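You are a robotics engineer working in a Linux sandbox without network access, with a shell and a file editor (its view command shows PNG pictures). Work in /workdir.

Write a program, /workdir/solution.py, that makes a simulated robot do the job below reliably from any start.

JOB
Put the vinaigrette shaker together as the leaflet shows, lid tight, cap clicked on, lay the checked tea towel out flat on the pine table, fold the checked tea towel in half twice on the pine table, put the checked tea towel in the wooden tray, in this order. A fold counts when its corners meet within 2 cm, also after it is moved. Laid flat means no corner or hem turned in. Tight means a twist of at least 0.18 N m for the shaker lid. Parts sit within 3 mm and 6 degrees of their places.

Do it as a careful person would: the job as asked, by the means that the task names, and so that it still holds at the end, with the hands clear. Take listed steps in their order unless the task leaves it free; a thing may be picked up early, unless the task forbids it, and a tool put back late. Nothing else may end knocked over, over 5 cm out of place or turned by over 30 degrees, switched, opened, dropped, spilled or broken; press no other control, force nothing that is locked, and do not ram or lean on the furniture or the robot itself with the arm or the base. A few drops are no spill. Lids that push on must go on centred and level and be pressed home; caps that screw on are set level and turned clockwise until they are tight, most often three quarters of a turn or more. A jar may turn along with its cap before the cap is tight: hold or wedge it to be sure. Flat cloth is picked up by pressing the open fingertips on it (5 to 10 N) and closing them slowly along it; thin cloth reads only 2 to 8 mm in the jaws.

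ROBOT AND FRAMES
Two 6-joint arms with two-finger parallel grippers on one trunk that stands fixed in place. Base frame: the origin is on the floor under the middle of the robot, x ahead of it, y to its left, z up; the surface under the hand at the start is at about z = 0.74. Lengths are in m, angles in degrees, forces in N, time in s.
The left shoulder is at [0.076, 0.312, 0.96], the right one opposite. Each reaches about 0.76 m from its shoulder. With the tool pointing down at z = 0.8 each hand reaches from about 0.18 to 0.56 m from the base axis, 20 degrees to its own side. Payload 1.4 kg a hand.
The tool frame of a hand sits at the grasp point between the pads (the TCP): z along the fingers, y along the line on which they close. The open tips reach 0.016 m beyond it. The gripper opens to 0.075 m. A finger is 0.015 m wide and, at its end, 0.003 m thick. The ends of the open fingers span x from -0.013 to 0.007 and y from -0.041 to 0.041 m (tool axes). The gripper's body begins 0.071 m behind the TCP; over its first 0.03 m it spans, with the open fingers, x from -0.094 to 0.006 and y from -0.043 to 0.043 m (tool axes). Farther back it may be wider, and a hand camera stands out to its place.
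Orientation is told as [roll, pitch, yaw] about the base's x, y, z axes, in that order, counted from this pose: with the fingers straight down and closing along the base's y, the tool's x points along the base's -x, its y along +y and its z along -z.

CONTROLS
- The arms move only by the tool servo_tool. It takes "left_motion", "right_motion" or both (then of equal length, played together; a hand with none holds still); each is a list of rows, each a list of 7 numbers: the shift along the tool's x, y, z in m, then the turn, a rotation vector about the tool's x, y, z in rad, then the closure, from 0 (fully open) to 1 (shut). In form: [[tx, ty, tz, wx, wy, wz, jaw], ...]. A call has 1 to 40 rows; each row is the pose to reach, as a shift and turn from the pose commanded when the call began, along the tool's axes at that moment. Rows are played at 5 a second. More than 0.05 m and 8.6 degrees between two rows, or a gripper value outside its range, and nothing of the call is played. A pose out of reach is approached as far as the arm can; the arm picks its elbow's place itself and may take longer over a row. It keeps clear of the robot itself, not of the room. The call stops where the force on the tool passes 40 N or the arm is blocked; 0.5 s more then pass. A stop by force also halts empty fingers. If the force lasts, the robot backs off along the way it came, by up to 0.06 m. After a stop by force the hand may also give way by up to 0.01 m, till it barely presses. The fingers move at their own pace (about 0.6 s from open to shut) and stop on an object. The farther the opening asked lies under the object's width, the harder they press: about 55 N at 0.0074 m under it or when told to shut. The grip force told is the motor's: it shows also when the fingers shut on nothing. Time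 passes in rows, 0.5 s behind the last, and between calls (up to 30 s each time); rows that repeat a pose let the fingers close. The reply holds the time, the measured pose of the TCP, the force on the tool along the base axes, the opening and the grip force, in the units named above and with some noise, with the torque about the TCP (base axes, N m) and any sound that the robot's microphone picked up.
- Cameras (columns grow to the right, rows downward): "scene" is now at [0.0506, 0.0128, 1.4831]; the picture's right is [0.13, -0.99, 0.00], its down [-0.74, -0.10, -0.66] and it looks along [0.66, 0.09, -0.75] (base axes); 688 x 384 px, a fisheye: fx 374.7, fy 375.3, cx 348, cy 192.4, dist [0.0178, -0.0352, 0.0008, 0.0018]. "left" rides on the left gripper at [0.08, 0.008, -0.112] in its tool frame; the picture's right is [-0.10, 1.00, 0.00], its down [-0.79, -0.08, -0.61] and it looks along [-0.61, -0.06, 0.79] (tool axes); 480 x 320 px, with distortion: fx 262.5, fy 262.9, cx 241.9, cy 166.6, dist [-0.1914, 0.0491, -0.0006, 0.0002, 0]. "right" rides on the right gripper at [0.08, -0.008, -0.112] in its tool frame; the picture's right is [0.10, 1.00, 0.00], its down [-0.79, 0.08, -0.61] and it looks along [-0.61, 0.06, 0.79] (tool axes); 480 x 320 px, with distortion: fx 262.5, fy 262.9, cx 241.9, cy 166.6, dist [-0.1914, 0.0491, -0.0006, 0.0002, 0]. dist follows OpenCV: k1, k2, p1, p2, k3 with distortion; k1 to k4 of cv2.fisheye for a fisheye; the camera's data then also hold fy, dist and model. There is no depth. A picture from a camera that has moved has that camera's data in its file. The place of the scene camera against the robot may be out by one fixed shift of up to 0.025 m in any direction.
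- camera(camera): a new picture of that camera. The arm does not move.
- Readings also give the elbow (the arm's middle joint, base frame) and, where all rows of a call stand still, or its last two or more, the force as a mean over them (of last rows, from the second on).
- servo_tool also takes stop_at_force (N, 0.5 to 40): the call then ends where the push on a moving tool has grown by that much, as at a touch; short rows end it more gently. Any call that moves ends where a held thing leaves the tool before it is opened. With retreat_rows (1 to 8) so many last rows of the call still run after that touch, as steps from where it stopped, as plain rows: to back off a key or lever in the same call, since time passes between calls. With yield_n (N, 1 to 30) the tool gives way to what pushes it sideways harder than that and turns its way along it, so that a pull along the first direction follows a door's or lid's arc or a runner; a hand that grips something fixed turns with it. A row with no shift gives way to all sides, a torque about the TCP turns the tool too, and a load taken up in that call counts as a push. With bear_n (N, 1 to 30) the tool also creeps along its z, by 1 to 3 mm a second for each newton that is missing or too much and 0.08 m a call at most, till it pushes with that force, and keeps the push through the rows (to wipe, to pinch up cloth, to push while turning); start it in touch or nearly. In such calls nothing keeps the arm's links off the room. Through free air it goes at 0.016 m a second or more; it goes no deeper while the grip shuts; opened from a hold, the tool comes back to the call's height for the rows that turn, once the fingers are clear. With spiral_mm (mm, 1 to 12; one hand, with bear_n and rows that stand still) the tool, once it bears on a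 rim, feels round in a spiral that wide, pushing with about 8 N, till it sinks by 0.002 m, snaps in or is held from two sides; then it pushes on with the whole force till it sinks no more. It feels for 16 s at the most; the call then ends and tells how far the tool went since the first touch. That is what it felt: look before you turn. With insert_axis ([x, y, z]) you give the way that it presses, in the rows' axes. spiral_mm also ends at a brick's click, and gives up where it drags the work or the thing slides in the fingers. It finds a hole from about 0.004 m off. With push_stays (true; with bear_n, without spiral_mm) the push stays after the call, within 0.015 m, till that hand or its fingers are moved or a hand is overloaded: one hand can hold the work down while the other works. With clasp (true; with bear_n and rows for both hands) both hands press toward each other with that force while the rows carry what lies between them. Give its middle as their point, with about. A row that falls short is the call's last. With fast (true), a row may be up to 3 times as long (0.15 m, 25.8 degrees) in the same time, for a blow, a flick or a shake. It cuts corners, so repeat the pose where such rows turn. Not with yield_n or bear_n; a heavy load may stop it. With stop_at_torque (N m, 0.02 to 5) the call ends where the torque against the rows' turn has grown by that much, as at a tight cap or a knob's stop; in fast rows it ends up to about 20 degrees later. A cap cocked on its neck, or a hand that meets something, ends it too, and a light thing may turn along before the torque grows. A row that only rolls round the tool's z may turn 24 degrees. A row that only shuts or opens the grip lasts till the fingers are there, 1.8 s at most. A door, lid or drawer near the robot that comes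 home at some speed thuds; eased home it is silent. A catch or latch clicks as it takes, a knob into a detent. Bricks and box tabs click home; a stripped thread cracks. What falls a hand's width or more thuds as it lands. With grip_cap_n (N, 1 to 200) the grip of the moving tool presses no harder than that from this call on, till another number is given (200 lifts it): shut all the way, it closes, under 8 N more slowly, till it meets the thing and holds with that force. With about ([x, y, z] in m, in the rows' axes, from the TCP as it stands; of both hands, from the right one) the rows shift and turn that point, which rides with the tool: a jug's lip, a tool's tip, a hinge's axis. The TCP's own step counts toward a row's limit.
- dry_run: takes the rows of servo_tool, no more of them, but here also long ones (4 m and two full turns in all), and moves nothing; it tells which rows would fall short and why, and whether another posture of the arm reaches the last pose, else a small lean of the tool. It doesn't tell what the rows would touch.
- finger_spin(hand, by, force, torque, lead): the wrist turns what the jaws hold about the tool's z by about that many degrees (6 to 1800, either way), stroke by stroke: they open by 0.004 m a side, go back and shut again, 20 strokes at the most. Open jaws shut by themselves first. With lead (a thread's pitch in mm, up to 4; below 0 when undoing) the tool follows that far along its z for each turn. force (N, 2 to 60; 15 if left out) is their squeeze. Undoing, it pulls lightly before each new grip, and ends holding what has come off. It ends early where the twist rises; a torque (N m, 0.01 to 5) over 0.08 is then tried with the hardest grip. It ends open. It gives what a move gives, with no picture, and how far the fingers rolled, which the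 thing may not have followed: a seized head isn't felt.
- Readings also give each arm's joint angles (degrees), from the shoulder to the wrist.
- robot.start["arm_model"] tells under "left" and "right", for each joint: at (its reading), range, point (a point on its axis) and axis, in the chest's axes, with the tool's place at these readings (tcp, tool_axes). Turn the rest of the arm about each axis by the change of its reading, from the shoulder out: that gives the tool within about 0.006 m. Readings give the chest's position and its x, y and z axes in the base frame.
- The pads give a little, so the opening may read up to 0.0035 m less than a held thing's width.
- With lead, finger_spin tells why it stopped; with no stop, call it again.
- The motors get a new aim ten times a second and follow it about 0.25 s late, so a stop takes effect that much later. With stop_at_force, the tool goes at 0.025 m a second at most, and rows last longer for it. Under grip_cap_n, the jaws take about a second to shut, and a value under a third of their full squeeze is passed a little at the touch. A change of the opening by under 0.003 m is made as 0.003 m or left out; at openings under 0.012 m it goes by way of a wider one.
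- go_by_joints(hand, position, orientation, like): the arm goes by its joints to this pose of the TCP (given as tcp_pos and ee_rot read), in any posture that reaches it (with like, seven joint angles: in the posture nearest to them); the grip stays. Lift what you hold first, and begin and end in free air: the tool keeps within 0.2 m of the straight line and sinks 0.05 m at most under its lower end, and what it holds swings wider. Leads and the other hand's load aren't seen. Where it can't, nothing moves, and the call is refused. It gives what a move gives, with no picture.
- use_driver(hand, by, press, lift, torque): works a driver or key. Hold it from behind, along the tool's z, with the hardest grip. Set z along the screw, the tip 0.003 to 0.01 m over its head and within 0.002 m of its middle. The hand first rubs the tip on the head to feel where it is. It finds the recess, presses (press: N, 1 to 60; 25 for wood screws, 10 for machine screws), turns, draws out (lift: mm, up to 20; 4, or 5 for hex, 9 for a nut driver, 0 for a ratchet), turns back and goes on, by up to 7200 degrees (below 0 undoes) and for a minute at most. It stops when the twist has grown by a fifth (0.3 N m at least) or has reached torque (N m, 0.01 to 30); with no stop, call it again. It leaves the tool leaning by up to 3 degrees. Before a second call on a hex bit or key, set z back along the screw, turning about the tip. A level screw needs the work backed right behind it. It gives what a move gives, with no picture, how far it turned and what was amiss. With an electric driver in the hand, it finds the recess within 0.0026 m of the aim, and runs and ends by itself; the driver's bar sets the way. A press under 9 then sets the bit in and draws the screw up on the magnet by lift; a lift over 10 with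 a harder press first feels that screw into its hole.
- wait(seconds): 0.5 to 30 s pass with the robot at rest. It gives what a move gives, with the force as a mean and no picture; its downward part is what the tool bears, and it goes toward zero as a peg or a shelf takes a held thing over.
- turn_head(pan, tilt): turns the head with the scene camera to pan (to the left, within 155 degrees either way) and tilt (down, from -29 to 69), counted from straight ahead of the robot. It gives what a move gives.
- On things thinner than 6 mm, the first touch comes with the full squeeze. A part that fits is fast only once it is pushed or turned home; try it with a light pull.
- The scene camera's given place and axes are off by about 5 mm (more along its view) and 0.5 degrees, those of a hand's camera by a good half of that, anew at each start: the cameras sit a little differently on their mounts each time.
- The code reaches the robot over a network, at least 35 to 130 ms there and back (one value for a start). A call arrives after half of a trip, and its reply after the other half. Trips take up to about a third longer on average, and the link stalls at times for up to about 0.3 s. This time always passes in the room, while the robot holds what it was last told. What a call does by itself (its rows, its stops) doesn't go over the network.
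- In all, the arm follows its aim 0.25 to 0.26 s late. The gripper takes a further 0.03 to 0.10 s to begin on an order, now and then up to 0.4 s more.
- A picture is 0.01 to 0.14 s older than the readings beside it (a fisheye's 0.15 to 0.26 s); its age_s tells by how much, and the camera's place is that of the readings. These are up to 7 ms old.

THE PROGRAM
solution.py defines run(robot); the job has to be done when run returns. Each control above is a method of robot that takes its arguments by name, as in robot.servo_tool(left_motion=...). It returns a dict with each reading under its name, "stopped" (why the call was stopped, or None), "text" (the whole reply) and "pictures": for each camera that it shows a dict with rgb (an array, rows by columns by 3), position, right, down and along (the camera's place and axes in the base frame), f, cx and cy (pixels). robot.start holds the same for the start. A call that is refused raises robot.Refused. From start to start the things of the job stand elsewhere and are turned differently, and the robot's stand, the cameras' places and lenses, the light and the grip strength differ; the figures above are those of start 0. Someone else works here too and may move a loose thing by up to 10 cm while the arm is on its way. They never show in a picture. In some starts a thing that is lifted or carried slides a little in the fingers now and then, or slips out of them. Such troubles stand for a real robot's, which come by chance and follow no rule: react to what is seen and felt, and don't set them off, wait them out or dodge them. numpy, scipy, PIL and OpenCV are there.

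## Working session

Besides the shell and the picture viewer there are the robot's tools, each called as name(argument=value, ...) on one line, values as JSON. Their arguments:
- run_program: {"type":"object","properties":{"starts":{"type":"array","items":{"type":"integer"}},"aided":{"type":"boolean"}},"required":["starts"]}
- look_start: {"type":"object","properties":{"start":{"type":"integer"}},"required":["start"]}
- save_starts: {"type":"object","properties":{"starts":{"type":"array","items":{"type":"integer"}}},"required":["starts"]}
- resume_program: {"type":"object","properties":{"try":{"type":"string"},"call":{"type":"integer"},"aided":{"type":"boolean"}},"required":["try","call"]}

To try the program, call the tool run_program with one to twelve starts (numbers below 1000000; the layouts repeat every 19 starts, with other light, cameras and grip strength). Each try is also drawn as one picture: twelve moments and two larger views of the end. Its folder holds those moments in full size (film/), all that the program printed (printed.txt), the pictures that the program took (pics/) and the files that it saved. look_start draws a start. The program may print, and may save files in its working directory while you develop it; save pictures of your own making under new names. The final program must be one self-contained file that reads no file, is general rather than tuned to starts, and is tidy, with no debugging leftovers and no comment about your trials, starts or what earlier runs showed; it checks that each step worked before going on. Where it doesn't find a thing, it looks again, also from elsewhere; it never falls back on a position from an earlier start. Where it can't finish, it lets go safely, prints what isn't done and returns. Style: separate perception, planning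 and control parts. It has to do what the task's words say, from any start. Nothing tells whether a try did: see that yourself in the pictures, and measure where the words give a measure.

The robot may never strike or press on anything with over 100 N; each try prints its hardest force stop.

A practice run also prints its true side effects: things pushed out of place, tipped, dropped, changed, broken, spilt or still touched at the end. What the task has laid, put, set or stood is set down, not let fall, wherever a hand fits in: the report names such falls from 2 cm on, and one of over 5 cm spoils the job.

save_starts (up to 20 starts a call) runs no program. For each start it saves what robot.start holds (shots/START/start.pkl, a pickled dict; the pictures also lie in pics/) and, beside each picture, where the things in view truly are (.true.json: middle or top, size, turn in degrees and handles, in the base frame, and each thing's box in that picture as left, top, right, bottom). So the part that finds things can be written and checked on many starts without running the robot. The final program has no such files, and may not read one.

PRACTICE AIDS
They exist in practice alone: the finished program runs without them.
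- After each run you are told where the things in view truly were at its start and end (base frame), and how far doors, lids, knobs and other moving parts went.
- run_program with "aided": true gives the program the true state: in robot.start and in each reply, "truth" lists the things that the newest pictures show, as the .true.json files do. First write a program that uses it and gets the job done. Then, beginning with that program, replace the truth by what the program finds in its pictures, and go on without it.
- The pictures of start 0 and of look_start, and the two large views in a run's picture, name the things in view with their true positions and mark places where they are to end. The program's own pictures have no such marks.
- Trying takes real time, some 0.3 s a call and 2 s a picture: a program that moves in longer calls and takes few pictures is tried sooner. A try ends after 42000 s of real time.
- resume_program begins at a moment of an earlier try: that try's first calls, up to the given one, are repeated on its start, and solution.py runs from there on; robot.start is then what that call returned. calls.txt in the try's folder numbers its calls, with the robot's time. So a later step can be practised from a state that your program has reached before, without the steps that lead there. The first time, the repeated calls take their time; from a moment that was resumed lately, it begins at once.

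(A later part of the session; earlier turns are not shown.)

```bash
cd /workdir/dev; cat src/10_geometry.py; cat dbg.py z1.py
```

```text
"""Assembles the vinaigrette shaker, then lays out, folds and puts away the tea towel.

The file has five parts: geometry, perception (pictures to things), planning (things to
poses), control (poses to calls on the robot) and the job itself. Lengths are in metres,
angles in degrees, and poses are true ones: the readings are corrected by a calibration
that the robot makes at the start.
"""
import contextlib
import functools
import itertools
import math
import re
from dataclasses import dataclass, replace

import cv2
import numpy as np
from scipy import ndimage
from scipy.optimize import least_squares
from scipy.spatial import cKDTree
from scipy.spatial.transform import Rotation

TABLE = 0.74
UP = np.array([0.0, 0.0, 1.0])


class Trouble(Exception):
    """A step of the job did not work out."""


class Dropped(Trouble):
    """What a hand held has left it."""


class Untidy(Trouble):
    """The towel lies so that it has to be laid out anew."""


class GaveUp(Exception):
    """A step has been tried for as long as makes sense."""


# ======================================================================================
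# Geometry
# ======================================================================================

def vec(*parts):
    return np.hstack(parts).astype(float)


def norm(v):
    return np.linalg.norm(v, axis=-1)


def unit(v):
    return v / np.maximum(norm(v), 1e-12)[..., None]


def heading(angle):
    """The level unit vector at this angle from the base's x."""
    return vec(math.cos(math.radians(angle)), math.sin(math.radians(angle)), 0)


def bearing(v):
    return math.degrees(math.atan2(v[1], v[0]))


def wrap(angle, period=360):
    return (angle + period / 2) % period - period / 2


def angle_between(a, b):
    return math.degrees(math.acos(np.clip(unit(a) @ unit(b), -1, 1)))


def at_height(point, z):
    return vec(point[0], point[1], z)


def rotation(rotvec):
    """The matrix of a rotation vector given in degrees."""
    return cv2.Rodrigues(np.radians(np.asarray(rotvec, float)))[0]


def rotvec_of(matrix):
    return Rotation.from_matrix(matrix).as_rotvec(degrees=True)


def rotation_between(a, b):
    return rotation(unit(np.cross(a, b)) * angle_between(a, b))


def cross2(a, b):
    return a[..., 0] * b[..., 1] - a[..., 1] * b[..., 0]


FINGERS_DOWN = np.diag([-1.0, 1.0, -1.0])


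def tool_axes(yaw, lean=0.0, toward=None):
    """Fingers down, turned by yaw, then their tips leant toward a bearing (yaw if none)."""
    side = np.cross(heading(yaw if toward is None else toward), UP)
    return rotation(side * lean) @ rotation(UP * yaw) @ FINGERS_DOWN


@dataclass
class Pose:
    p: np.ndarray
    R: np.ndarray

    def shifted(self, shift):
        return Pose(self.p + shift, self.R)

    def raised(self, height):
        return self.shifted(UP * height)

    def backed(self, distance):
        return self.shifted(-self.R[:, 2] * distance)

    def turned(self, turn, about):
        return Pose(about + turn @ (self.p - about), turn @ self.R)

    def toward(self, other, share):
        return Pose(self.p + (other.p - self.p) * share,
                    self.R @ rotation(rotvec_of(self.R.T @ other.R) * share))

    def to_base(self, points):
        return self.p + points @ self.R.T

    def to_local(self, points):
        return (points - self.p) @ self.R

    def then(self, local):
        return Pose(self.to_base(local.p), self.R @ local.R)

    def inverse(self):
        return Pose(-self.p @ self.R, self.R.T)


class Chain:
    """The kinematics of one arm, with its joints' stiffness and friction."""

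    LOW = np.array([-148.0, -88, 35, -88, -88, -118])
    HIGH = np.array([148.0, 118, 175, 88, 88, 118])
    AXES = np.array([[0.0, 0, 1], [0, 1, 0], [0, 1, 0], [0, 1, 0], [0, 0, 1], [1, 0, 0]])
    LINKS = np.array([[0.02, 0, 0], [0, 0, 0.264], [0.245, 0, 0.06], [0.074, 0, 0], [0, 0, 0],
                      [0.1663, 0, -0.044]])
    ZERO = np.array([0.0, 0, 90, 0, 0, 0])
    FLANGE = np.array([[0.0, 0, 1], [0, 1, 0], [-1, 0, 0]])
    WRIST = np.array([-0.044, 0, -0.1663])
    STIFFNESS = np.radians([80.0, 75, 80, 14, 10, 10])
    HAND_BALLS = np.array([[-0.044, 0, -0.125], [-0.044, 0, -0.085], [-0.035, 0, -0.045], [-0.015, 0, -0.005],
                           [0.08, 0, -0.112]])
    RADII = vec([0.06] * 2, [0.046] * 5, [0.065] * 3, 0.035, 0.055, 0.048, 0.04, 0.025, 0.025)

    def __init__(self, side):
        self.base = vec(0.06, 0.3 * side, 0.96)

    def frames(self, q):
        """The tool's pose, and a point on each joint's axis with that axis."""
        p, R, points, axes = self.base, np.eye(3), [], []
        for axis, angle, link in zip(self.AXES, q - self.ZERO, self.LINKS):
            points.append(p)
            axes.append(R @ axis)
            R = R @ rotation(axis * angle)
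            p = p + R @ link
        return Pose(p, R @ self.FLANGE), np.array(points), np.array(axes)

    def forward(self, q):
        return self.frames(q)[0]

    def balls(self, q):
        """The centres of the balls, of RADII, that enclose forearm, wrist and hand."""
        pose, points, axes = self.frames(q)
        return np.vstack([np.linspace(points[2], points[3], 8)[:7], np.linspace(points[3], points[4], 3),
                          points[4] + 0.07 * axes[4], pose.to_base(self.HAND_BALLS)])

    def inverse(self, pose):
        """The joint angles for a pose, or None where it is too far away."""
        wrist = pose.to_base(self.WRIST) - self.base
        pan = bearing(wrist)
        local = rotation(-UP * pan) @ pose.R
        yaw = math.asin(min(max(local[1, 2], -1), 1))
        pitch = math.atan2(-local[2, 2], local[0, 2])
        hand = rotation((0, math.degrees(pitch), 0)) @ rotation(UP * math.degrees(yaw))
        rest = hand.T @ local @ self.FLANGE.T
        out = math.hypot(wrist[0], wrist[1]) - 0.02 - 0.074 * math.cos(pitch)
        up = wrist[2] + 0.074 * math.sin(pitch)
        upper, fore = 0.264, math.hypot(0.245, 0.06)
        cosine = (out * out + up * up - upper * upper - fore * fore) / (2 * upper * fore)
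        if abs(cosine) > 1:
            return None
        bend = math.acos(cosine)
        shoulder = math.atan2(out, up) - math.atan2(fore * math.sin(bend), upper + fore * cosine)
        elbow = bend + math.atan2(0.06, 0.245)
        return np.degrees([math.radians(pan), shoulder, elbow, pitch - shoulder - elbow + math.pi / 2,
                           yaw, math.atan2(rest[2, 1], rest[1, 1])])

    def true_pose(self, q, errors):
        """Where the tool is at a reading, given six joint offsets and the base's shift (mm)."""
        return self.forward(q + errors[:6] + self._sag(q)).shifted(errors[6:9] / 1000)

    def reading_for(self, pose, errors):
        q = self.inverse(pose.shifted(-errors[6:9] / 1000))
        return None if q is None else q - errors[:6] - self._sag(q - errors[:6])

    @staticmethod
    def _sag(q):
        """The wrist droops as the hand is held out."""
        return vec(0, 0, 0, 0.65 * math.sin(math.radians(q[1] + q[2] + q[3])), 0, 0)

    def margin(self, q):
        return -99.0 if q is None else min((q - self.LOW).min(), (self.HIGH - q).min())

    def deflection(self, q, force):
        """How far the joints' aims have to lead for the tool to push with this force."""
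        pose, points, axes = self.frames(q)
        return np.cross(axes, pose.p - points) @ force / self.STIFFNESS

    def play(self, q):
        """How far each joint trails its aim by friction. The shoulder's grows with its load."""
        pose, points, axes = self.frames(q)
        lever = np.cross(points[[2, 3, 5]] - points[1], -UP) @ axes[1]
        load = abs(lever @ (10.8, 7.1, 13.0))
        return vec(0.42, 0.33 + 0.11 * load, 0.88, 0.85, 0.7, 0.8)

import pickle, time, zlib, base64, traceback
np.set_printoptions(precision=3, suppress=True, linewidth=200)
LOG = {'calls': [], 'views': [], 'lines': [], 'states': {}, 'data': []}
TRUTH = {}
CALL0 = [0]
def ncall(): return CALL0[0] + len(LOG['calls'])
def trace(*a, level=1):
    s = f'[{ncall()}] ' + ' '.join(f'{x:.4g}' if isinstance(x, (float, np.floating)) else str(x).replace('np.float64', '') for x in a)
    LOG['lines'].append(s)
    if level == 0: print(s)
    if level == 2 and a[0] != 'settle': LOG['lines'].pop()
def trace_view(v): v.call = ncall(); v.truth = dict(TRUTH); LOG['views'].append(v)
def keep(name, *a): LOG['data'].append((ncall(), name, a))
KNOWN = {h + x for h in ('left', 'right') for x in ['_tcp_pos', '_ee_rot', '_force', '_torque', '_opening', '_grip_force', '_joint angles', '_elbow', '_mean force', " joints allow a turn about the tool's z of"]} | {'time', 'chest position', 'chest axes', 'head pan, tilt'}
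class Spy:
    def __init__(s, robot):
        s.robot = robot; s.start = robot.start; s.Refused = robot.Refused; s.note(robot.start); s.t0 = time.time()
    def note(s, r):
        for t in r.get('truth') or []: TRUTH[t['name']] = t
    def __getattr__(s, name):
        def f(**a):
            r = getattr(s.robot, name)(**a); s.note(r)
            LOG['calls'].append((name, a, {k: v for k, v in r.items() if k != 'pictures'}))
            extra = [l for l in r['text'].split('\n') if l.split(':')[0] not in KNOWN and not l.startswith('stops so far')]
            if extra and name != 'camera': trace('   >', ' | '.join(extra)[:300])
            return r
        return f
def plain(o):
    if isinstance(o, Kind): return ("@kind", o.name)
    if isinstance(o, (Pose, View, Slab, Arm, Chain)) or hasattr(o, '__dataclass_fields__') or type(o).__name__ in ('Scene', 'World', 'Layout'):
        return ('@', type(o).__name__, {k: plain(v) for k, v in o.__dict__.items()})
    if isinstance(o, dict): return {plain(k) if isinstance(k, Kind) else k: plain(v) for k, v in o.items()}
    if isinstance(o, list): return [plain(v) for v in o]
    if isinstance(o, tuple): return tuple(plain(v) for v in o)
    return o
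def unplain(o):
    if isinstance(o, tuple) and len(o) == 2 and isinstance(o[0], str) and o[0] == "@kind": return KINDS[o[1]]
    if isinstance(o, tuple) and len(o) == 3 and isinstance(o[0], str) and o[0] == '@':
        x = object.__new__(globals()[o[1]]); x.__dict__.update({k: unplain(v) for k, v in o[2].items()}); return x
    if isinstance(o, dict): return {unplain(k): unplain(v) for k, v in o.items()}
    if isinstance(o, list): return [unplain(v) for v in o]
    if isinstance(o, tuple): return tuple(unplain(v) for v in o)
    return o
def checkpoint(name, rig, extra=None):
    LOG['states'][name] = (ncall(), pickle.dumps(plain((rig.arms, rig.scene_error, extra)))); trace('checkpoint', name)
def restore(robot, blob):
    n, s = pickle.loads(zlib.decompress(base64.b64decode(blob))); CALL0[0] = LOG['call0'] = n
    rig = object.__new__(Rig); rig.robot = robot; rig.sounds = []; rig.time = 0
    rig.arms, rig.scene_error, extra = unplain(pickle.loads(s)); rig.left, rig.right = rig.arms; RIG[0] = rig
    return rig, extra
def save_log(robot):
    open('trace.txt', 'w').write('\n'.join(LOG['lines']) + '\n')
    views, LOG['views'] = LOG['views'], []
    for k in range(0, len(views), 40): pickle.dump(plain(views[k:k + 40]), open(f'views{k // 40:03}.pkl', 'wb'))
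    pickle.dump(plain(LOG), open('log.pkl', 'wb')); print('real', round(time.time() - robot.t0), 'calls', ncall())
def debug_run(robot, body):
    robot = Spy(robot)
    try: body(robot)
    except Exception: trace(traceback.format_exc()[-350:], level=0)
    finally: save_log(robot)
def load_log(name, views=True):
    import glob
    log = unplain(pickle.load(open(f'/workdir/runs/{name}/log.pkl', 'rb')))
    for f in sorted(glob.glob(f'/workdir/runs/{name}/views*.pkl')) * views: log['views'] += unplain(pickle.load(open(f, 'rb')))
    return log

TNAMES = {'shaker': 'shaker lid', 'bottle with the strainer': 'strainer insert', 'bottle': 'vinaigrette shaker', 'strainer': 'strainer insert', 'lid': 'shaker lid', 'cap': 'spout cap'}
def verdict(part):
    t = TRUTH.get(TNAMES[part.kind.name])
    return '' if not t else f"err {(((part.at(0.122) if part.kind is SHAKER else part.at(0.119) if part.kind is OPEN_SHAKER else part.middle) - t['centre']) * 1000).round(1)} t{part.tilt:.0f}/{t['tilt']}"
def truths(*names):
    return ' '.join(f"{n}{TRUTH[TNAMES[n]]['centre']}t{TRUTH[TNAMES[n]]['tilt']}y{TRUTH[TNAMES[n]]['yaw']:.0f}" for n in names or list(TNAMES)[2:] if TNAMES[n] in TRUTH)
KINDS = {k.name: k for k in (BOTTLE, STRAINER, LID, CAP, SHAKER, OPEN_SHAKER)}
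def towel_truth(corner=None):
    t = TRUTH.get('checked tea towel')
    if not t: return ''
    c = np.array(t['own_corners'])
    if corner is None: return f"open {t['lies_open']} top {t['top_z']} " + ' '.join(str(x) for x in c)
    k = norm((c - corner.tip)[:, :2]).argmin()
    return f'c{k} err {((corner.tip - c[k]) * 1000).round(0)}'
def towel_held(arm):
    RIG[0].look(arm); t = TRUTH.get('checked tea towel')
    if not t: return ''
    d = np.array(t['own_corners']) - arm.pose.to_base(TIPS); k = norm(d).argmin()
    return f'holds c{k} at {(d[k] * 1000).round(0)}'
RIG = [None]
def C(): return np.array(TRUTH['checked tea towel']['own_corners']) if 'checked tea towel' in TRUTH else np.zeros((4,3))
def mm(v): return (np.asarray(v)*1000).round(0).astype(int).tolist()
def near_truth(p,r=0.06): return {k:mm(d) for k,d in enumerate(C()-p) if norm(d)<r}
def gaps():
    c=C(); t=TRUTH.get('checked tea towel',{}); return 'c1-c0',mm(c[1]-c[0]),'c2-c3',mm(c[2]-c[3]),'c3-c0',mm(c[3]-c[0]),'max',round(1000*norm(c[:,None]-c).max()),round(1000*norm((c[:,None]-c)[...,:2]).max()),'open',t.get('lies_open'),'top',t.get('top_z')
def spy(name,*arms):
    for a in arms or [None]: RIG[0].look(a)
    trace(name,mm(C()-(0,0,TABLE)),[(mm(a.pose.to_base(TIPS)-a.target.to_base(TIPS)),near_truth(a.pose.to_base(TIPS),0.08)) for a in arms if a])
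def sides():
    c=C(); return 'sides',mm(norm(c-np.roll(c,-1,0))),'diag',mm(norm(c[:2]-c[2:])),'open',TRUTH.get('checked tea towel',{}).get('lies_open'),'top',TRUTH.get('checked tea towel',{}).get('top_z')
def uv(way):
    c=C(); k=np.argmax(c[:,2]); return 'uv',mm((c-c[k])@np.array([heading(way),heading(way+90)]).T),'z',mm(c[:,2]-TABLE),'max',mm(norm(c[:,None]-c).max())
PARTS=[{}]
def mark(name,job): checkpoint(name,job.rig,(job.layout,PARTS[0],{a.name:g for a,g in job.grips.items()}))
def resume(robot,cls):
    rig,(layout,parts,*extra)=restore(robot,BLOBS[min(BLOBS,key=lambda t:abs(t-robot.start['time']))]); PARTS[0]=parts; job=cls(rig,layout,parts.values())
    if extra and isinstance(extra[0],dict): job.grips={getattr(rig,n):g for n,g in extra[0].items()}
    return job
def other(job,cls): return cls(job.rig,job.layout,PARTS[0].values())
RNG=np.random.default_rng(1)
def pick(*a): return a[RNG.integers(len(a))]
def terse(*a): return str(a).replace(',','').replace("'",'')[1:-1]
def fold_truth(way,half=False):
    c=C(); c=np.c_[c@np.array([heading(way),heading(way+90)]).T,c[:,2]-TABLE]
    if not c[:,:2].any(): return ''
    if half:
        c=c[np.lexsort((c[:,2],c[:,0]>c[:,0].mean()))]; return terse('near',mm((c[1]-c[0])[:2]),'far',mm((c[3]-c[2])[:2]),'z',mm(c[:,2]))
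    c=c[np.argsort(c[:,2])]; return terse(mm((c[1:]-c[0])[:,:2]),'z',mm(c[:,2]),'max',mm(norm(c[:,None]-c).max()))
real_run=run; _repeated=repeated; _print=print; FAILED=[]
def print(s,*a):
    if str(s)[0] in '[r' or str(s).startswith(('Stopped','It may')): _print(s,*a)
def repeated(rig,step,recover,tries):
    if tries<6: return _repeated(rig,step,recover,tries)
    try:
        if not FAILED: _repeated(rig,step,recover,4)
    except Exception: FAILED.append(1); trace('SHAKER FAILED',traceback.format_exc()[-250:],level=0); withdraw(rig)
def body(robot):
    global RNG
    RNG=np.random.default_rng(int(robot.start['pictures']['scene']['rgb'].sum())); real_run(robot)
```

```bash
cd /workdir/dev; cat a2.py e3.py; python3 a2.py 136; python3 e3.py 136; python3 e3.py 135; python3 e3.py 134
```

```text
import re,glob,sys,numpy as np
for f in sorted(g for p in sys.argv[1:] for g in glob.glob(f'../runs/{p}*/trace.txt')):
    out=[f.split('/')[2]]
    for l in open(f):
        w=l.split()
        if len(w)<2: continue
        if w[1]=='laid':
            o=float(w[4]); c=np.array([float(x) for x in re.findall(r'-?\d\.\d*',l.split('top')[1])[1:]]).reshape(4,3)
            sd=np.linalg.norm(c-np.roll(c,-1,0),axis=1); df=np.round((np.array([.495,.35,.495,.35])-sd)*1000).astype(int)
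            out.append(f"<{w[0][1:-1]}: {o} {df.max()}>")
        elif w[1]=='pass': out.append(w[3][0]+('A' if w[2]=='1' else 'B')+(w[4] if len(w)>4 else ''))
        elif w[1]=='patted': out.append('p')
        elif w[1]=='shown': out.append('show')
        elif w[1]=='hang' and out[-1]=='show': out.append('lay')
        elif w[1]=='TROUBLE': out.append('T')
        elif w[1]=='flat': out.append('FLAT')
    print(' '.join(out)[:1200],'\n')
"""signed F1 offsets (upper minus lower) at each moment"""
import re,glob,sys,numpy as np,ast
for f in sorted(g for p in sys.argv[1:] for g in glob.glob(f'../runs/{p}*/trace.txt')):
    ls=open(f).read().split('\n'); 
    for i,l in enumerate(ls):
        if ' lay1 ' not in l: continue
        flat=[x for x in ls[:i] if ' laid ' in x][-1]
        c=np.array([float(x) for x in re.findall(r'-?\d\.\d*',flat.split('top')[1])[1:]]).reshape(4,3)
        o=np.argsort(c[:,0]); near=o[:2][np.argsort(c[o[:2],1])]; far=o[2:][np.argsort(c[o[2:],1])]
        get=lambda w:np.array(ast.literal_eval(re.search(r'\[\[.*?\]\]',[x for x in ls[:i] if f' {w} [[' in x][-1]).group()))
        h,d=get('hanging'),get('down')
        bal=[x.split()[3] for x in ls[i-45:i] if ' balance ' in x]
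        ck=next(x for x in ls[i:] if ' checked ' in x)
        print(f.split('/')[2][9:],'bal',bal,'hang',*(h[p[0]]-h[p[1]] for p in (near,far)),'z',h[np.r_[near,far],2],'down',*((d[p[0]]-d[p[1]]) for p in (near,far)),'x',d[np.r_[near,far],0],'|',' '.join(ck.split()[3:]))
136_start190 T <292: 0.16 317> show lay <373: 0.92 85> aA45 <406: 0.96 14> p p <430: 0.97 9> FLAT 

136_start191 T <304: 0.17 322> show lay <377: 0.94 33> aA45 <413: 0.97 5> p p <436: 1.0 1> FLAT T T T T <546: 0.5 482> show lay <624: 0.9 28> aA90 <663: 0.98 17> p p <686: 0.99 1> FLAT T T T T <798: 0.5 482> 

136_start192 T T <332: 0.16 320> show lay <403: 0.91 144> bA45 <441: 0.99 2> p p <464: 1.0 2> FLAT T T <559: 0.48 473> show <610: 0.24 445> show <654: 0.4 204> show lay <749: 0.92 36> aA45 <784: 0.98 16> <794: 0.98 10> p p <815: 0.99 3> aB45 T <843: 0.19 426> 

136_start193 <266: 0.15 323> show lay <343: 0.97 18> p p <366: 0.98 20> aA90 <400: 0.93 34> aB90 <435: 0.81 50> bA45 <486: 0.91 69> bB45 <524: 0.93 30> aA45 <556: 0.93 47> aB90 <587: 0.84 64> show lay <660: 0.9 40> bA90 <690: 0.88 55> aB45 <723: 0.97 11> p p <746: 0.98 4> FLAT 

136_start194 T <312: 0.17 309> show lay <391: 0.96 11> p p <415: 0.98 3> FLAT T T T T <532: 0.49 487> show <584: 0.6 329> show lay <662: 0.94 50> aA90 <695: 0.91 46> aB90 <728: 0.83 78> aA45 <760: 0.95 60> p p <784: 0.96 35> aB45 <818: 0.92 38> 

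136_start197 <246: 0.16 315> show lay <311: 0.56 163> show lay <406: 0.77 148> show <454: 0.43 218> show lay <546: 0.82 105> bA90 <579: 0.81 130> bB45 <613: 0.88 106> bA90 <645: 0.84 132> bB45 <678: 0.88 75> bA45 <709: 0.82 85> bB90 <747: 0.8 102> 

136_start199 T T T T <120: 0.17 316> show <164: 0.36 178> show lay <274: 0.89 45> bA45 <322: 0.86 44> aB90 <375: 0.88 63> aA90 <410: 0.85 76> aB45 <445: 0.91 65> <455: 0.9 63> aB45 <492: 0.89 62> aA90 <524: 0.83 50> show lay <603: 0.74 92> show lay <699: 0.87 36> aA90 <731: 0.89 45> 

136_start200 <288: 0.16 316> show lay <380: 0.97 19> <390: 0.98 8> p p <412: 0.98 6> FLAT T <547: 0.24 485> show <595: 0.51 362> show lay <674: 0.88 109> bA90 <708: 0.91 39> aB90 <741: 0.9 53> aA90 <774: 0.78 126> 

136_start201 <270: 0.16 318> show lay <356: 0.93 52> bA45 T <404: 0.24 321> T <412: 0.24 321> T <420: 0.24 321> T <428: 0.24 321> T <436: 0.24 321> T <444: 0.24 321> T <452: 0.24 321> T <460: 0.24 321> T <468: 0.24 321> T <476: 0.24 321> T <484: 0.24 321> T <492: 0.24 321> T <500: 0.24 321> T <508: 0.24 321> T <516: 0.24 321> T <524: 0.24 321> T <532: 0.24 321> T <540: 0.24 321> T <548: 0.24 321> T <556: 0.24 321> T <564: 0.24 321> T <572: 0.24 321> T <580: 0.24 321> T <588: 0.24 321> T <596: 0.24 321> T <604: 0.24 321> T <612: 0.24 321> T <620: 0.24 321> T <628: 0.24 321> T <634: 0.24 321> show <681: 0.29 284> show show T <757: 0.57 194> show show <810: 0.43 155> show <857: 0.72 139> show <903: 0.42 261> 

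136_start203 T T T T <197: 0.16 321> show lay <269: 0.53 148> show lay <348: 0.9 24> bA45 <407: 0.88 65> aB90 <448: 0.88 63> bB90 <487: 0.65 106> show show lay <573: 0.7 117> show lay <655: 0.66 204> show lay <734: 0.79 76> show <781: 0.46 273> 

136_start204 <256: 0.16 318> show show lay <329: 0.83 174> show <372: 0.37 255> show lay <453: 0.87 100> aA90 <486: 0.9 35> bB90 <517: 0.81 66> bA90 <549: 0.92 32> aB45 <589: 0.94 25> p p <612: 0.96 21> FLAT T T T <627: 0.96 21> aA90 <665: 0.92 51> T <670: 0.92 51> bA90 <702: 0.95 35> <712: 0.97 32> aB45 <745: 0.97 9> p p <768: 0.99 6> FLAT T <931: 0.26 489> 

136_start205 <249: 0.17 316> show lay <325: 0.88 130> bA45 <357: 0.91 55> aB45 <392: 0.93 71> aB45 <433: 0.91 60> bA45 <471: 0.93 60> bB90 <503: 0.8 68> bA45 T <541: 0.31 295> show <585: 0.43 245> show show <639: 0.38 153> show <684: 0.7 193> show show <738: 0.37 151> show lay <807: 0.91 70> 

190 bal ['6', '5'] hang [  1 -10  10] [  6 -11  -2] z [44 34 27 29] down [0 2 2] [ -5 -10   3] x [227 227 576 581] | [[361 358] [248 250]] 5 -6 near [1 2] far [-4 -9] z [1 3 1 4]
191 bal ['-2', '2'] hang [-10 -43   7] [-9  1 -2] z [36 29 33 35] down [-2 -4  7] [ -8 -12  -1] x [229 231 580 588] | [[362 359] [247 249]] 7 -5 near [-3 -4] far [7 12] z [3 10 1 2]
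191 bal ['1', '0'] hang [-17 -19   4] [-12   1  -3] z [32 28 25 28] down [-7 -9  4] [-12 -12  -3] x [222 229 573 585] | [[361 362] [247 248]] 10 -6 near [-5 -11] far [10 13] z [3 7 1 5]
192 bal ['-2', '-2'] hang [ -3 -12   2] [  3 -11   0] z [32 30 26 26] down [ 1 -5  1] [ -3 -10   9] x [233 232 585 588] | [[361 356] [247 248]] 5 -5 near [1 -6] far [-1 -10] z [1 2 1 10]
193 bal ['-3', '2'] hang [ -9 -23   5] [ -8 -19   3] z [37 32 54 51] down [ -5 -12   0] [ -7 -12   8] x [238 243 589 596] | [[360 357] [249 248]] 5 -4 near [4 13] far [-6 -11] z [1 1 1 9]
194 bal ['-2', '-1'] hang [ -9 -51   5] [ -8 -24   5] z [44 39 40 35] down [-1 -6  4] [-5 -7 13] x [234 235 583 588] | [[361 360] [248 250]] 4 -6 near [0 -6] far [-3 -5] z [1 5 1 14]
200 bal ['1', '-1'] hang [  0 -21   4] [-2  0 -2] z [49 45 36 38] down [ 3 -7  0] [-3 -7  0] x [225 222 575 578] | [[362 361] [249 247]] 5 -7 near [2 -4] far [2 7] z [1 2 1 2]
204 bal ['-6', '0'] hang [  2 -10  11] [  3  -4 -10] z [41 30 37 47] down [ 5 -7  5] [  0 -10   4] x [223 218 574 574] | [[364 363] [249 250]] 7 0 near [10 -7] far [5 -5] z [2 6 11 14]
```

```bash
cd /workdir/dev; cat src/23_layout.py; grep -n "class Colours" -A62 src/20_view.py; cat env.py; cat w3.py q.py
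```

```text
def largest_piece(mask, weight=None):
    labels, count = ndimage.label(mask)
    if not count:
        return mask
    return labels == 1 + np.argmax(ndimage.sum(mask if weight is None else weight, labels, range(1, count + 1)))


def convex_hull(mask):
    hull = np.zeros(mask.shape, np.uint8)
    if mask.any():
        cv2.fillConvexPoly(hull, cv2.convexHull(cv2.findNonZero(mask.astype(np.uint8))), 1)
    return hull > 0


def towel_mask(view, grid, white_ground, board=None, z=TABLE + 0.002):
    """The cells that the towel covers.

    Over `white_ground` only its red tells it from the rest; over the cells of the `board`, its warmer white too.
    """
    colours, reach = Colours(view), round(0.016 / grid.cell)
    lit = view.from_above((colours.brightness > 0.2).astype(np.float32), grid, z) > 0.9
    cloth, red, blue = (view.from_above(cue, grid, z) for cue in (colours.cloth, colours.red, colours.blue))
    checks = lit & (cloth > 0.55) & (red > 0.075)
    body = grown(grown(checks, reach), -reach)
    body = largest_piece(grown(grown(body, -1), 1))
    if board is not None and (board & lit & ~grown(body, reach)).sum() > 50 and body.any():
        levels = np.median(blue[board & lit & ~grown(body, reach)]), np.percentile(blue[body], 90)
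        white_ground = white_ground & ~(board & (blue < np.mean(levels)) & (levels[0] > levels[1] + 0.07))
    least = max(0.55, 0.6 * np.median(cloth[body])) if body.any() else 0.55
    mask = body | lit & (cloth > least) & (red > -0.06) & grown(body, 2 * reach) & ~white_ground
    return ndimage.binary_fill_holes(largest_piece(grown(grown(mask, -2), 2) | body, body))


class Layout:
    """What stays put on the table, as maps on the WORKTOP grid."""

    def __init__(self, view, board, tray):
        self.board, self.tray = board, tray
        colours, points = Colours(view), WORKTOP.points(TABLE)
        cloth = view.from_above(colours.cloth, WORKTOP)
        lit = view.from_above(colours.brightness, WORKTOP) > 0.35
        pine = grown(grown(lit & (cloth < 0.45), -3), 3)
        rows = pine[(points[:, 0, 0] > 0.2) & (points[:, 0, 0] < 0.6)].mean(0) > 0.15
        self.table = convex_hull(np.tile(rows, (len(points), 1)))
        on_board = board.distance(points) < 0.008
        towel = towel_mask(view, WORKTOP, on_board | (points[..., 0] > 0.6))
        paper = grown(grown(lit & (cloth > 0.7) & self.table & (points[..., 0] > 0.56) & ~grown(towel, 1), -9), 9)
        self.leaflet = convex_hull(largest_piece(paper)) if paper.sum() > 300 else points[..., 0] > 0.62
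        self.leaflet = convex_hull(self.leaflet | np.roll(self.leaflet, 2, 0) & (points[..., 0] > 0.6))
        self.heap = towel_mask(view, WORKTOP, np.ones(WORKTOP.shape, bool))
        self.bare = self.table & ~self.leaflet & (tray.distance(points) > 0)
        self.bare[[0, -1]] = self.bare[:, [0, -1]] = False
        self.heights = np.maximum.reduce([
            BOARD_HEIGHT * (board.distance(points) < 0),
            TRAY_HEIGHT * (abs(tray.distance(points) + 0.003) < 0.008),
            np.minimum(3.2 * WORKTOP.cell * ndimage.distance_transform_edt(self.leaflet) + 0.03, 0.27) * self.leaflet])

    def follow_tray(self, view):
        """Takes note of the tray's new place if it has been moved."""
        tray = find_tray(view)
        trace("tray?", tray and (mm(tray.centre - self.tray.centre), round(tray.yaw - self.tray.yaw)))  #DBG
        if tray and (norm(tray.centre - self.tray.centre) > 0.03 or abs(tray.yaw - self.tray.yaw) > 8):
            self.tray = tray

    @staticmethod
    def at(points, image):
        """The values of a WORKTOP map under these points."""
        cells = np.moveaxis(WORKTOP.cells(points), -1, 0)
        return ndimage.map_coordinates(image.astype(np.float32), cells, order=0, mode="nearest")

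    def towel(self, view, grid):
        points = grid.points(0)
        edge = self.board.distance(points)
        white = (edge < 0.005) | (self.at(points, grown(self.leaflet, 1) | ~self.table) > 0)
        return towel_mask(view, grid, white, edge < -0.004)
113:class Colours:
114-    """Colour cues of a view, taken against the pine so that light and colour cast drop out."""
115-
116-    def __init__(self, view):
117-        self.image = view.smooth()
118-        logs = np.log(self.image + 3)
119-        blue, green = logs[..., 2] - logs[..., 0], logs[..., 1] - logs[..., 0]
120-        top = self.image.max(2)
121-        pine = (blue < -0.55) & (green > 0.55 * blue) & (green < -0.05) & (top > 40)
122-        pine &= top > 0.75 * np.median(top[pine]) if pine.any() else pine
123-        if pine.sum() < 200:
124-            self.pine, pine_blue, pine_green = np.percentile(top, 70), -0.95, -0.33
125-        else:
126-            self.pine, pine_blue, pine_green = (np.median(cue[pine]) for cue in (top, blue, green))
127-        self.brightness = top / self.pine
128-        self.blue, self.green = blue - pine_blue, green - pine_green
129-        self.dark = self.brightness < 0.3
130-        self.pale = np.clip(self.blue / 0.8, 0, 1)
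131-        self.dim = (math.log(self.pine) + pine_green - logs[..., 1]) / 0.5
132-        self.red = 0.33 * self.blue - self.green
133-        self.cloth = (self.blue - self.green) / 0.42
134-
135-
136-def steepest_fall(image, pixels, normals, reach):
137-    """Where along each normal an image falls most steeply: the offsets and the falls."""
138-    offsets = np.arange(-reach - 2, reach + 2.01, 0.5)
139-    profiles = sample(image, pixels[:, None] + normals[:, None] * offsets[:, None])
140-    falls = profiles[:, :-6] - profiles[:, 6:]
141-    middles = offsets[3:-3]
142-    best = np.argmax(falls * (1 - 0.3 * (middles / (reach + 1)) ** 2), axis=1)
143-    near = np.clip(best[:, None] + np.arange(-1, 7), 0, len(offsets) - 2)
144-    weights = np.take_along_axis(np.maximum(-np.diff(profiles), 0), near, 1) ** 2 + 1e-12
145-    return (weights * (offsets[near] + 0.25)).sum(1) / weights.sum(1), falls[np.arange(len(best)), best]
146-
147-
148-def robust_fit(misses, priors, x, spread, scale, weight=1.0):
149-    """One linearised least-squares step in which misses well over `scale` count for little."""
150-    def linearised(function):
151-        value = function(x)
152-        return value, np.array([(function(x + step) - value) / 0.01 for step in np.diag(0.01 * spread)]).T
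153-
154-    (miss, slope), (prior, prior_slope) = linearised(misses), linearised(priors)
155-    step = np.zeros(len(x))
156-    for _ in range(12):
157-        weights = (weight / scale) ** 2 / (1 + ((miss + slope @ step) / scale) ** 2)
158-        step = -np.linalg.solve(slope.T * weights @ slope + prior_slope.T @ prior_slope,
159-                                slope.T * weights @ miss + prior_slope.T @ prior)
160-    return x + step * spread
161-
162-
163-@dataclass
164-class Slab:
165-    """A rectangular thing on the table; yaw is the bearing of its length."""
166-    centre: np.ndarray
167-    yaw: float
168-    size: tuple
169-
170-    @property
171-    def axes(self):
172-        return np.array([heading(self.yaw)[:2], heading(self.yaw + 90)[:2]])
173-
174-    def at(self, along, across, z=TABLE):
175-        """The point that lies so far from the centre, along the length and to the left of it."""
import sys; sys.path.insert(0,'/workdir/dev')
import build, mont, glob, json
open('/tmp/sol_dev.py','w').write(build.source(True)); sys.path.insert(0,'/tmp')
from sol_dev import *
import sol_dev
def show(ims,cols=2,scale=1.0,out='/workdir/view/a.png'): mont.mont([np.ascontiguousarray(i) for i in ims],out,cols,scale)
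"""w3.py cols scale RUN:n,n,n ... : scene views at these calls, ortho"""
from env import *
ims=[]
for a in sys.argv[3:]:
    r,ns=a.split(':'); r=glob.glob(f'/workdir/runs/{r.replace("_","_start")}')[0].split('/')[-1]; L=load_log(r)
    for n in map(int,ns.split(',')):
        v=[v for v in L['views'] if v.fisheye and v.call<=n][-1]
        from v9 import mark
        im=cv2.resize(mark(v)[120:340,190:520],(660,440),interpolation=cv2.INTER_CUBIC)
        cv2.putText(im,f"{r[9:]}:{v.call}",(4,24),0,0.9,(255,255,0),2); ims.append(im)
show(ims,int(sys.argv[1]),float(sys.argv[2]))
"""q.py cols scale RUN:from-to[:kinds] ..."""
from env import *
from v9 import mark
ims=[]
for a in sys.argv[3:]:
    r,rg,*k=a.split(':'); L=load_log(r); lo,hi=map(int,rg.split('-'))
    for v in L['views']:
        if lo<=v.call<=hi and (not k or ('s' if v.fisheye else 'h') in k[0]):
            im=mark(v); im=cv2.resize(im[60:380,110:590],(480,320)) if v.fisheye else im.copy()
            cv2.putText(im,f"{r[9:]}:{v.call}",(4,20),0,0.7,(255,255,0),2); ims.append(im)
print(len(ims)); show(ims[:36],int(sys.argv[1]),float(sys.argv[2]))
```

```bash
cd /workdir/dev; python3 w3.py 3 0.8 136_205:357,392,433 136_194:760,784,818 136_199:274,322,445 136_193:524,556,366
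```

```text
(no output)
```

View /workdir/view/a.png

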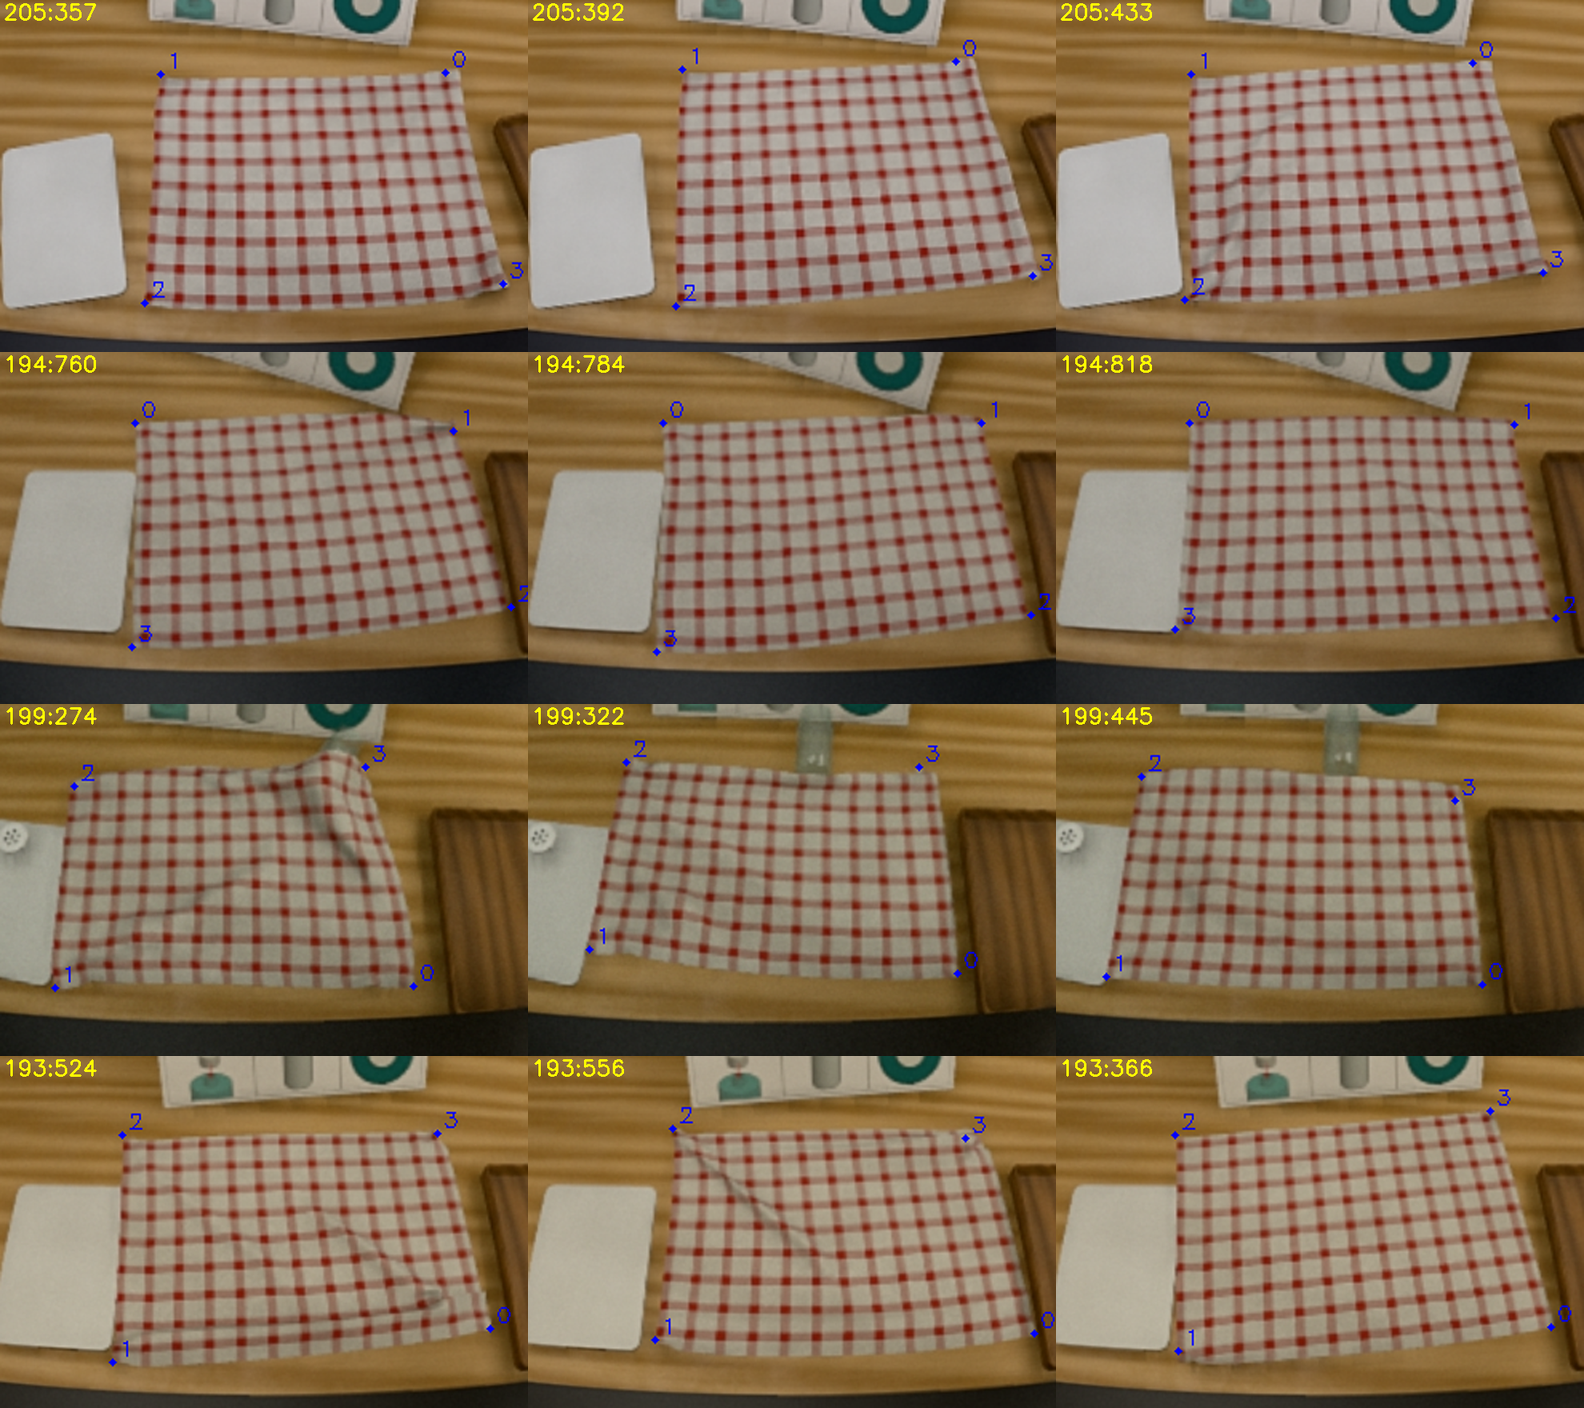

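```bash
cd /workdir/dev; python3 w3.py 4 0.56 136_197:311,406,454,546 136_203:269,573,655,734 136_204:329,372,453 136_205:325,585,639,684,738 136_192:403,610,654 136_200:674; for r in 197 203; do grep -E " (trailed|shown|upper|third|stretched|pinched|laid) " ../runs/136_start$r/trace.txt | cut -c1-150 | head -34; done
```

```text
[246] laid 0 open 0.16 top 0.831 [ 0.363 -0.172  0.741] [ 0.219 -0.064  0.741] [ 0.258 -0.163  0.745] [ 0.501 -0.062  0.741]
[255] pinched [('right', 0.0023, 0, 9, 'holds c3 at [-20.  50.  -4.]')]
[259] trailed 1 (array([ 0.279, -0.106,  0.74 ]), 86, {1: [27, -27, 3]}, 448)
[267] pinched [('left', 0.0025, -67, 8, 'holds c1 at [ 13. -17.   5.]')]
[277] stretched 0.3993 0.5393 0.5252 3.825 open 0.15 top 1.118 [ 0.229 -0.106  0.822] [0.254 0.233 1.097] [0.234 0.056 0.903] [ 0.236 -0.248  1.054]
[279] shown 1 [(93, np.True_, 283, {0: [2, -2, 1]})]
[279] upper 3.057
[279] third right 93 True 23 {0: [2, -2, 1]}
[294] pinched [('right', 0.0021, 11, 0, 'holds c0 at [-20.  -2.   0.]')]
[299] stretched 0.3996 0.4396 0.4159 3.589 open 0.13 top 1.158 [ 0.497 -0.242  1.11 ] [0.582 0.155 1.133] [ 0.544 -0.105  1.081] [ 0.562 -0.229  0.818
[311] laid 0 open 0.56 top 0.785 [ 0.198 -0.227  0.746] [0.3   0.189 0.752] [ 0.273 -0.072  0.741] [ 0.544 -0.263  0.741]
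[324] pinched [('right', 0.0, -51, 2, 'holds c3 at [ 38. -16.  -4.]')]
[343] pinched [('right', 0.0032, -52, 2, 'holds c3 at [ 7. -5. 27.]')]
[347] trailed 1 (array([ 0.308, -0.02 ,  0.74 ]), 78, {1: [-11, -48, 1]}, 511)
[360] pinched [('left', 0.0039, -71, 1, 'holds c1 at [  3. -19.  -5.]')]
[369] stretched 0.4715 0.5915 0.5667 4.133 open 0.14 top 1.108 [ 0.227 -0.093  0.842] [0.266 0.261 1.078] [0.262 0.113 0.898] [ 0.183 -0.294  1.101]
[371] shown 1 [(97, np.True_, 283, {0: [1, 0, 7]})]
[371] upper -25.22
[371] third right 97 True 29 {0: [1, 0, 7]}
[387] pinched [('right', 0.0023, 17, 1, 'holds c0 at [-24.  -7.  -0.]')]
[394] stretched 0.3924 0.4724 0.4408 3.755 open 0.11 top 1.146 [ 0.494 -0.253  1.106] [0.589 0.176 1.116] [0.592 0.229 0.891] [ 0.541 -0.241  0.822]
[406] laid 0 open 0.77 top 0.772 [ 0.191 -0.237  0.743] [0.287 0.194 0.748] [0.483 0.241 0.747] [ 0.544 -0.245  0.742]
[419] pinched [('right', 0.0016, 118, 0, 'holds c3 at [ 22.  -5. -18.]')]
[423] trailed 1 (array([ 0.486, -0.105,  0.74 ]), 76, {}, 441)
[435] pinched [('left', 0.0044, -82, 41, 'holds c1 at [ 14. -17.  -1.]')]
[446] stretched 0.3661 0.5261 0.5048 3.761 open 0.13 top 1.104 [ 0.223 -0.014  0.881] [0.274 0.233 1.056] [0.253 0.09  0.805] [ 0.21  -0.267  1.061]
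[448] shown 1 [(100, np.True_, 437, {2: [-1, 1, 1]})]
[454] laid 0 open 0.43 top 0.783 [ 0.376 -0.019  0.744] [0.543 0.202 0.741] [0.305 0.092 0.741] [ 0.5   -0.229  0.741]
[465] pinched [('right', 0.0018, -5, 1, 'holds c2 at [-22.   3.   3.]')]
[469] trailed 1 (array([ 0.421, -0.055,  0.74 ]), 97, {}, 474)
[482] pinched [('left', 0.0035, -114, 9, 'holds c0 at [-23.  16.  -0.]')]
[493] stretched 0.4185 0.5785 0.5573 3.55 open 0.14 top 1.109 [0.239 0.271 1.087] [ 0.305 -0.062  0.947] [ 0.204 -0.299  1.101] [0.259 0.091 0.82 ]
[495] shown 1 [(90, np.True_, 451, {3: [1, 0, 7]})]
[495] upper 10.48
[197] laid 0 open 0.16 top 0.83 [ 0.379 -0.076  0.741] [0.249 0.04  0.741] [ 0.273 -0.06   0.753] [ 0.561 -0.004  0.741]
[207] pinched [('right', 0.0019, -18, 32, 'holds c3 at [-2. 46. -7.]')]
[211] trailed 1 (array([ 0.363, -0.051,  0.74 ]), 87, {1: [31, -9, 1]}, 478)
[222] pinched [('left', 0.0048, -46, 9, 'holds c1 at [ -1.   7. -10.]')]
[231] stretched 0.4282 0.5482 0.535 4.695 open 0.13 top 1.114 [ 0.232 -0.044  0.795] [0.241 0.308 1.087] [0.247 0.164 0.945] [ 0.262 -0.199  1.088]
[233] shown 1 [(89, np.True_, 325, {0: [2, -1, 1]})]
[233] upper 1.295
[233] third right 89 True 25 {0: [2, -1, 1]}
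[249] pinched [('right', 0.0022, 12, 1, 'holds c0 at [-17.  -3.   3.]')]
[257] stretched 0.3495 0.4495 0.4218 3.65 open 0.13 top 1.167 [ 0.524 -0.173  1.107] [0.553 0.251 1.116] [0.561 0.045 1.067] [ 0.581 -0.09   0.819]
[269] laid 0 open 0.53 top 0.774 [ 0.204 -0.184  0.741] [0.238 0.256 0.741] [0.267 0.049 0.741] [ 0.543 -0.162  0.741]
[283] pinched [('right', 0.0022, 124, 2, 'holds c3 at [ 11. -16.   6.]')]
[287] trailed 1 (array([ 0.354, -0.028,  0.74 ]), 73, {1: [4, -3, 2]}, 498)
[298] pinched [('left', 0.0019, -59, 1, 'holds c1 at [-2. 15. -5.]')]
[309] stretched 0.4485 0.6085 0.6024 3.04 open 0.15 top 1.109 [ 0.234 -0.045  0.85 ] [0.239 0.348 1.099] [0.264 0.131 0.855] [ 0.22  -0.278  1.1  ]
[311] shown 1 [(101, False, 403, {}), (100, np.True_, 290, {0: [1, 2, 11]})]
[311] upper -15.33
[311] third right 100 True 24 {0: [1, 2, 11]}
[328] pinched [('right', 0.0022, 24, 1, 'holds c0 at [-19. -10.   8.]')]
[335] stretched 0.3923 0.4723 0.4315 4.45 open 0.08 top 1.133 [ 0.519 -0.177  1.111] [0.548 0.263 1.092] [0.605 0.268 0.824] [ 0.55  -0.203  0.819]
[348] laid 0 open 0.9 top 0.798 [ 0.213 -0.211  0.757] [0.226 0.265 0.75 ] [0.567 0.247 0.797] [ 0.549 -0.22   0.741]
[368] pinched [('left', 0.0, 15, 24, 'holds c2 at [-20.  -4.  42.]'), ('right', 0.0019, -50, 2, 'holds c3 at [  8. -11.  12.]')]
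[387] pinched [('left', 0.0033, 45, 8, 'holds c2 at [ 4.  5. 26.]')]
[393] stretched 0.4134 0.4734 0.4554 4.48 open 0.13 top 1.125 [ 0.258 -0.2    0.779] [0.204 0.275 0.796] [0.208 0.264 1.125] [ 0.218 -0.2    1.114]
[407] laid 0 open 0.88 top 0.798 [ 0.223 -0.201  0.751] [0.276 0.273 0.754] [0.561 0.28  0.752] [ 0.566 -0.19   0.744]
[429] pinched [('left', 0.0019, -44, 8, 'holds c1 at [-7. 19.  4.]'), ('right', 0.0022, 46, 23, 'holds c0 at [-12.  -9.  11.]')]
[434] stretched 0.4291 0.4691 0.4344 4.07 open 0.09 top 1.151 [ 0.52  -0.181  1.111] [0.531 0.256 1.102] [0.575 0.229 0.793] [ 0.552 -0.237  0.842]
[448] laid 0 open 0.88 top 0.798 [ 0.22  -0.194  0.751] [0.238 0.267 0.744] [0.525 0.253 0.75 ] [ 0.571 -0.223  0.742]
[468] pinched [('left', 0.0019, -57, 25, 'holds c1 at [-5. 10. 12.]'), ('right', 0.0022, 25, 31, 'holds c0 at [-12.  -5.  12.]')]
[473] stretched 0.4181 0.4581 0.4219 4.08 open 0.1 top 1.172 [ 0.517 -0.179  1.118] [0.537 0.243 1.114] [0.579 0.186 0.787] [ 0.586 -0.22   0.874]
[487] laid 0 open 0.65 top 0.802 [ 0.244 -0.166  0.746] [0.305 0.265 0.757] [0.544 0.215 0.751] [ 0.51  -0.186  0.745]
[496] pinched [('right', 0.003, 121, 16, 'holds c3 at [ 3. 11. -9.]')]
[500] trailed 1 (array([ 0.456, -0.11 ,  0.74 ]), 89, {1: [4, 2, 1]}, 432)
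[513] pinched [('left', 0.0022, -87, 32, 'holds c1 at [ 9. 23. -8.]')]
```

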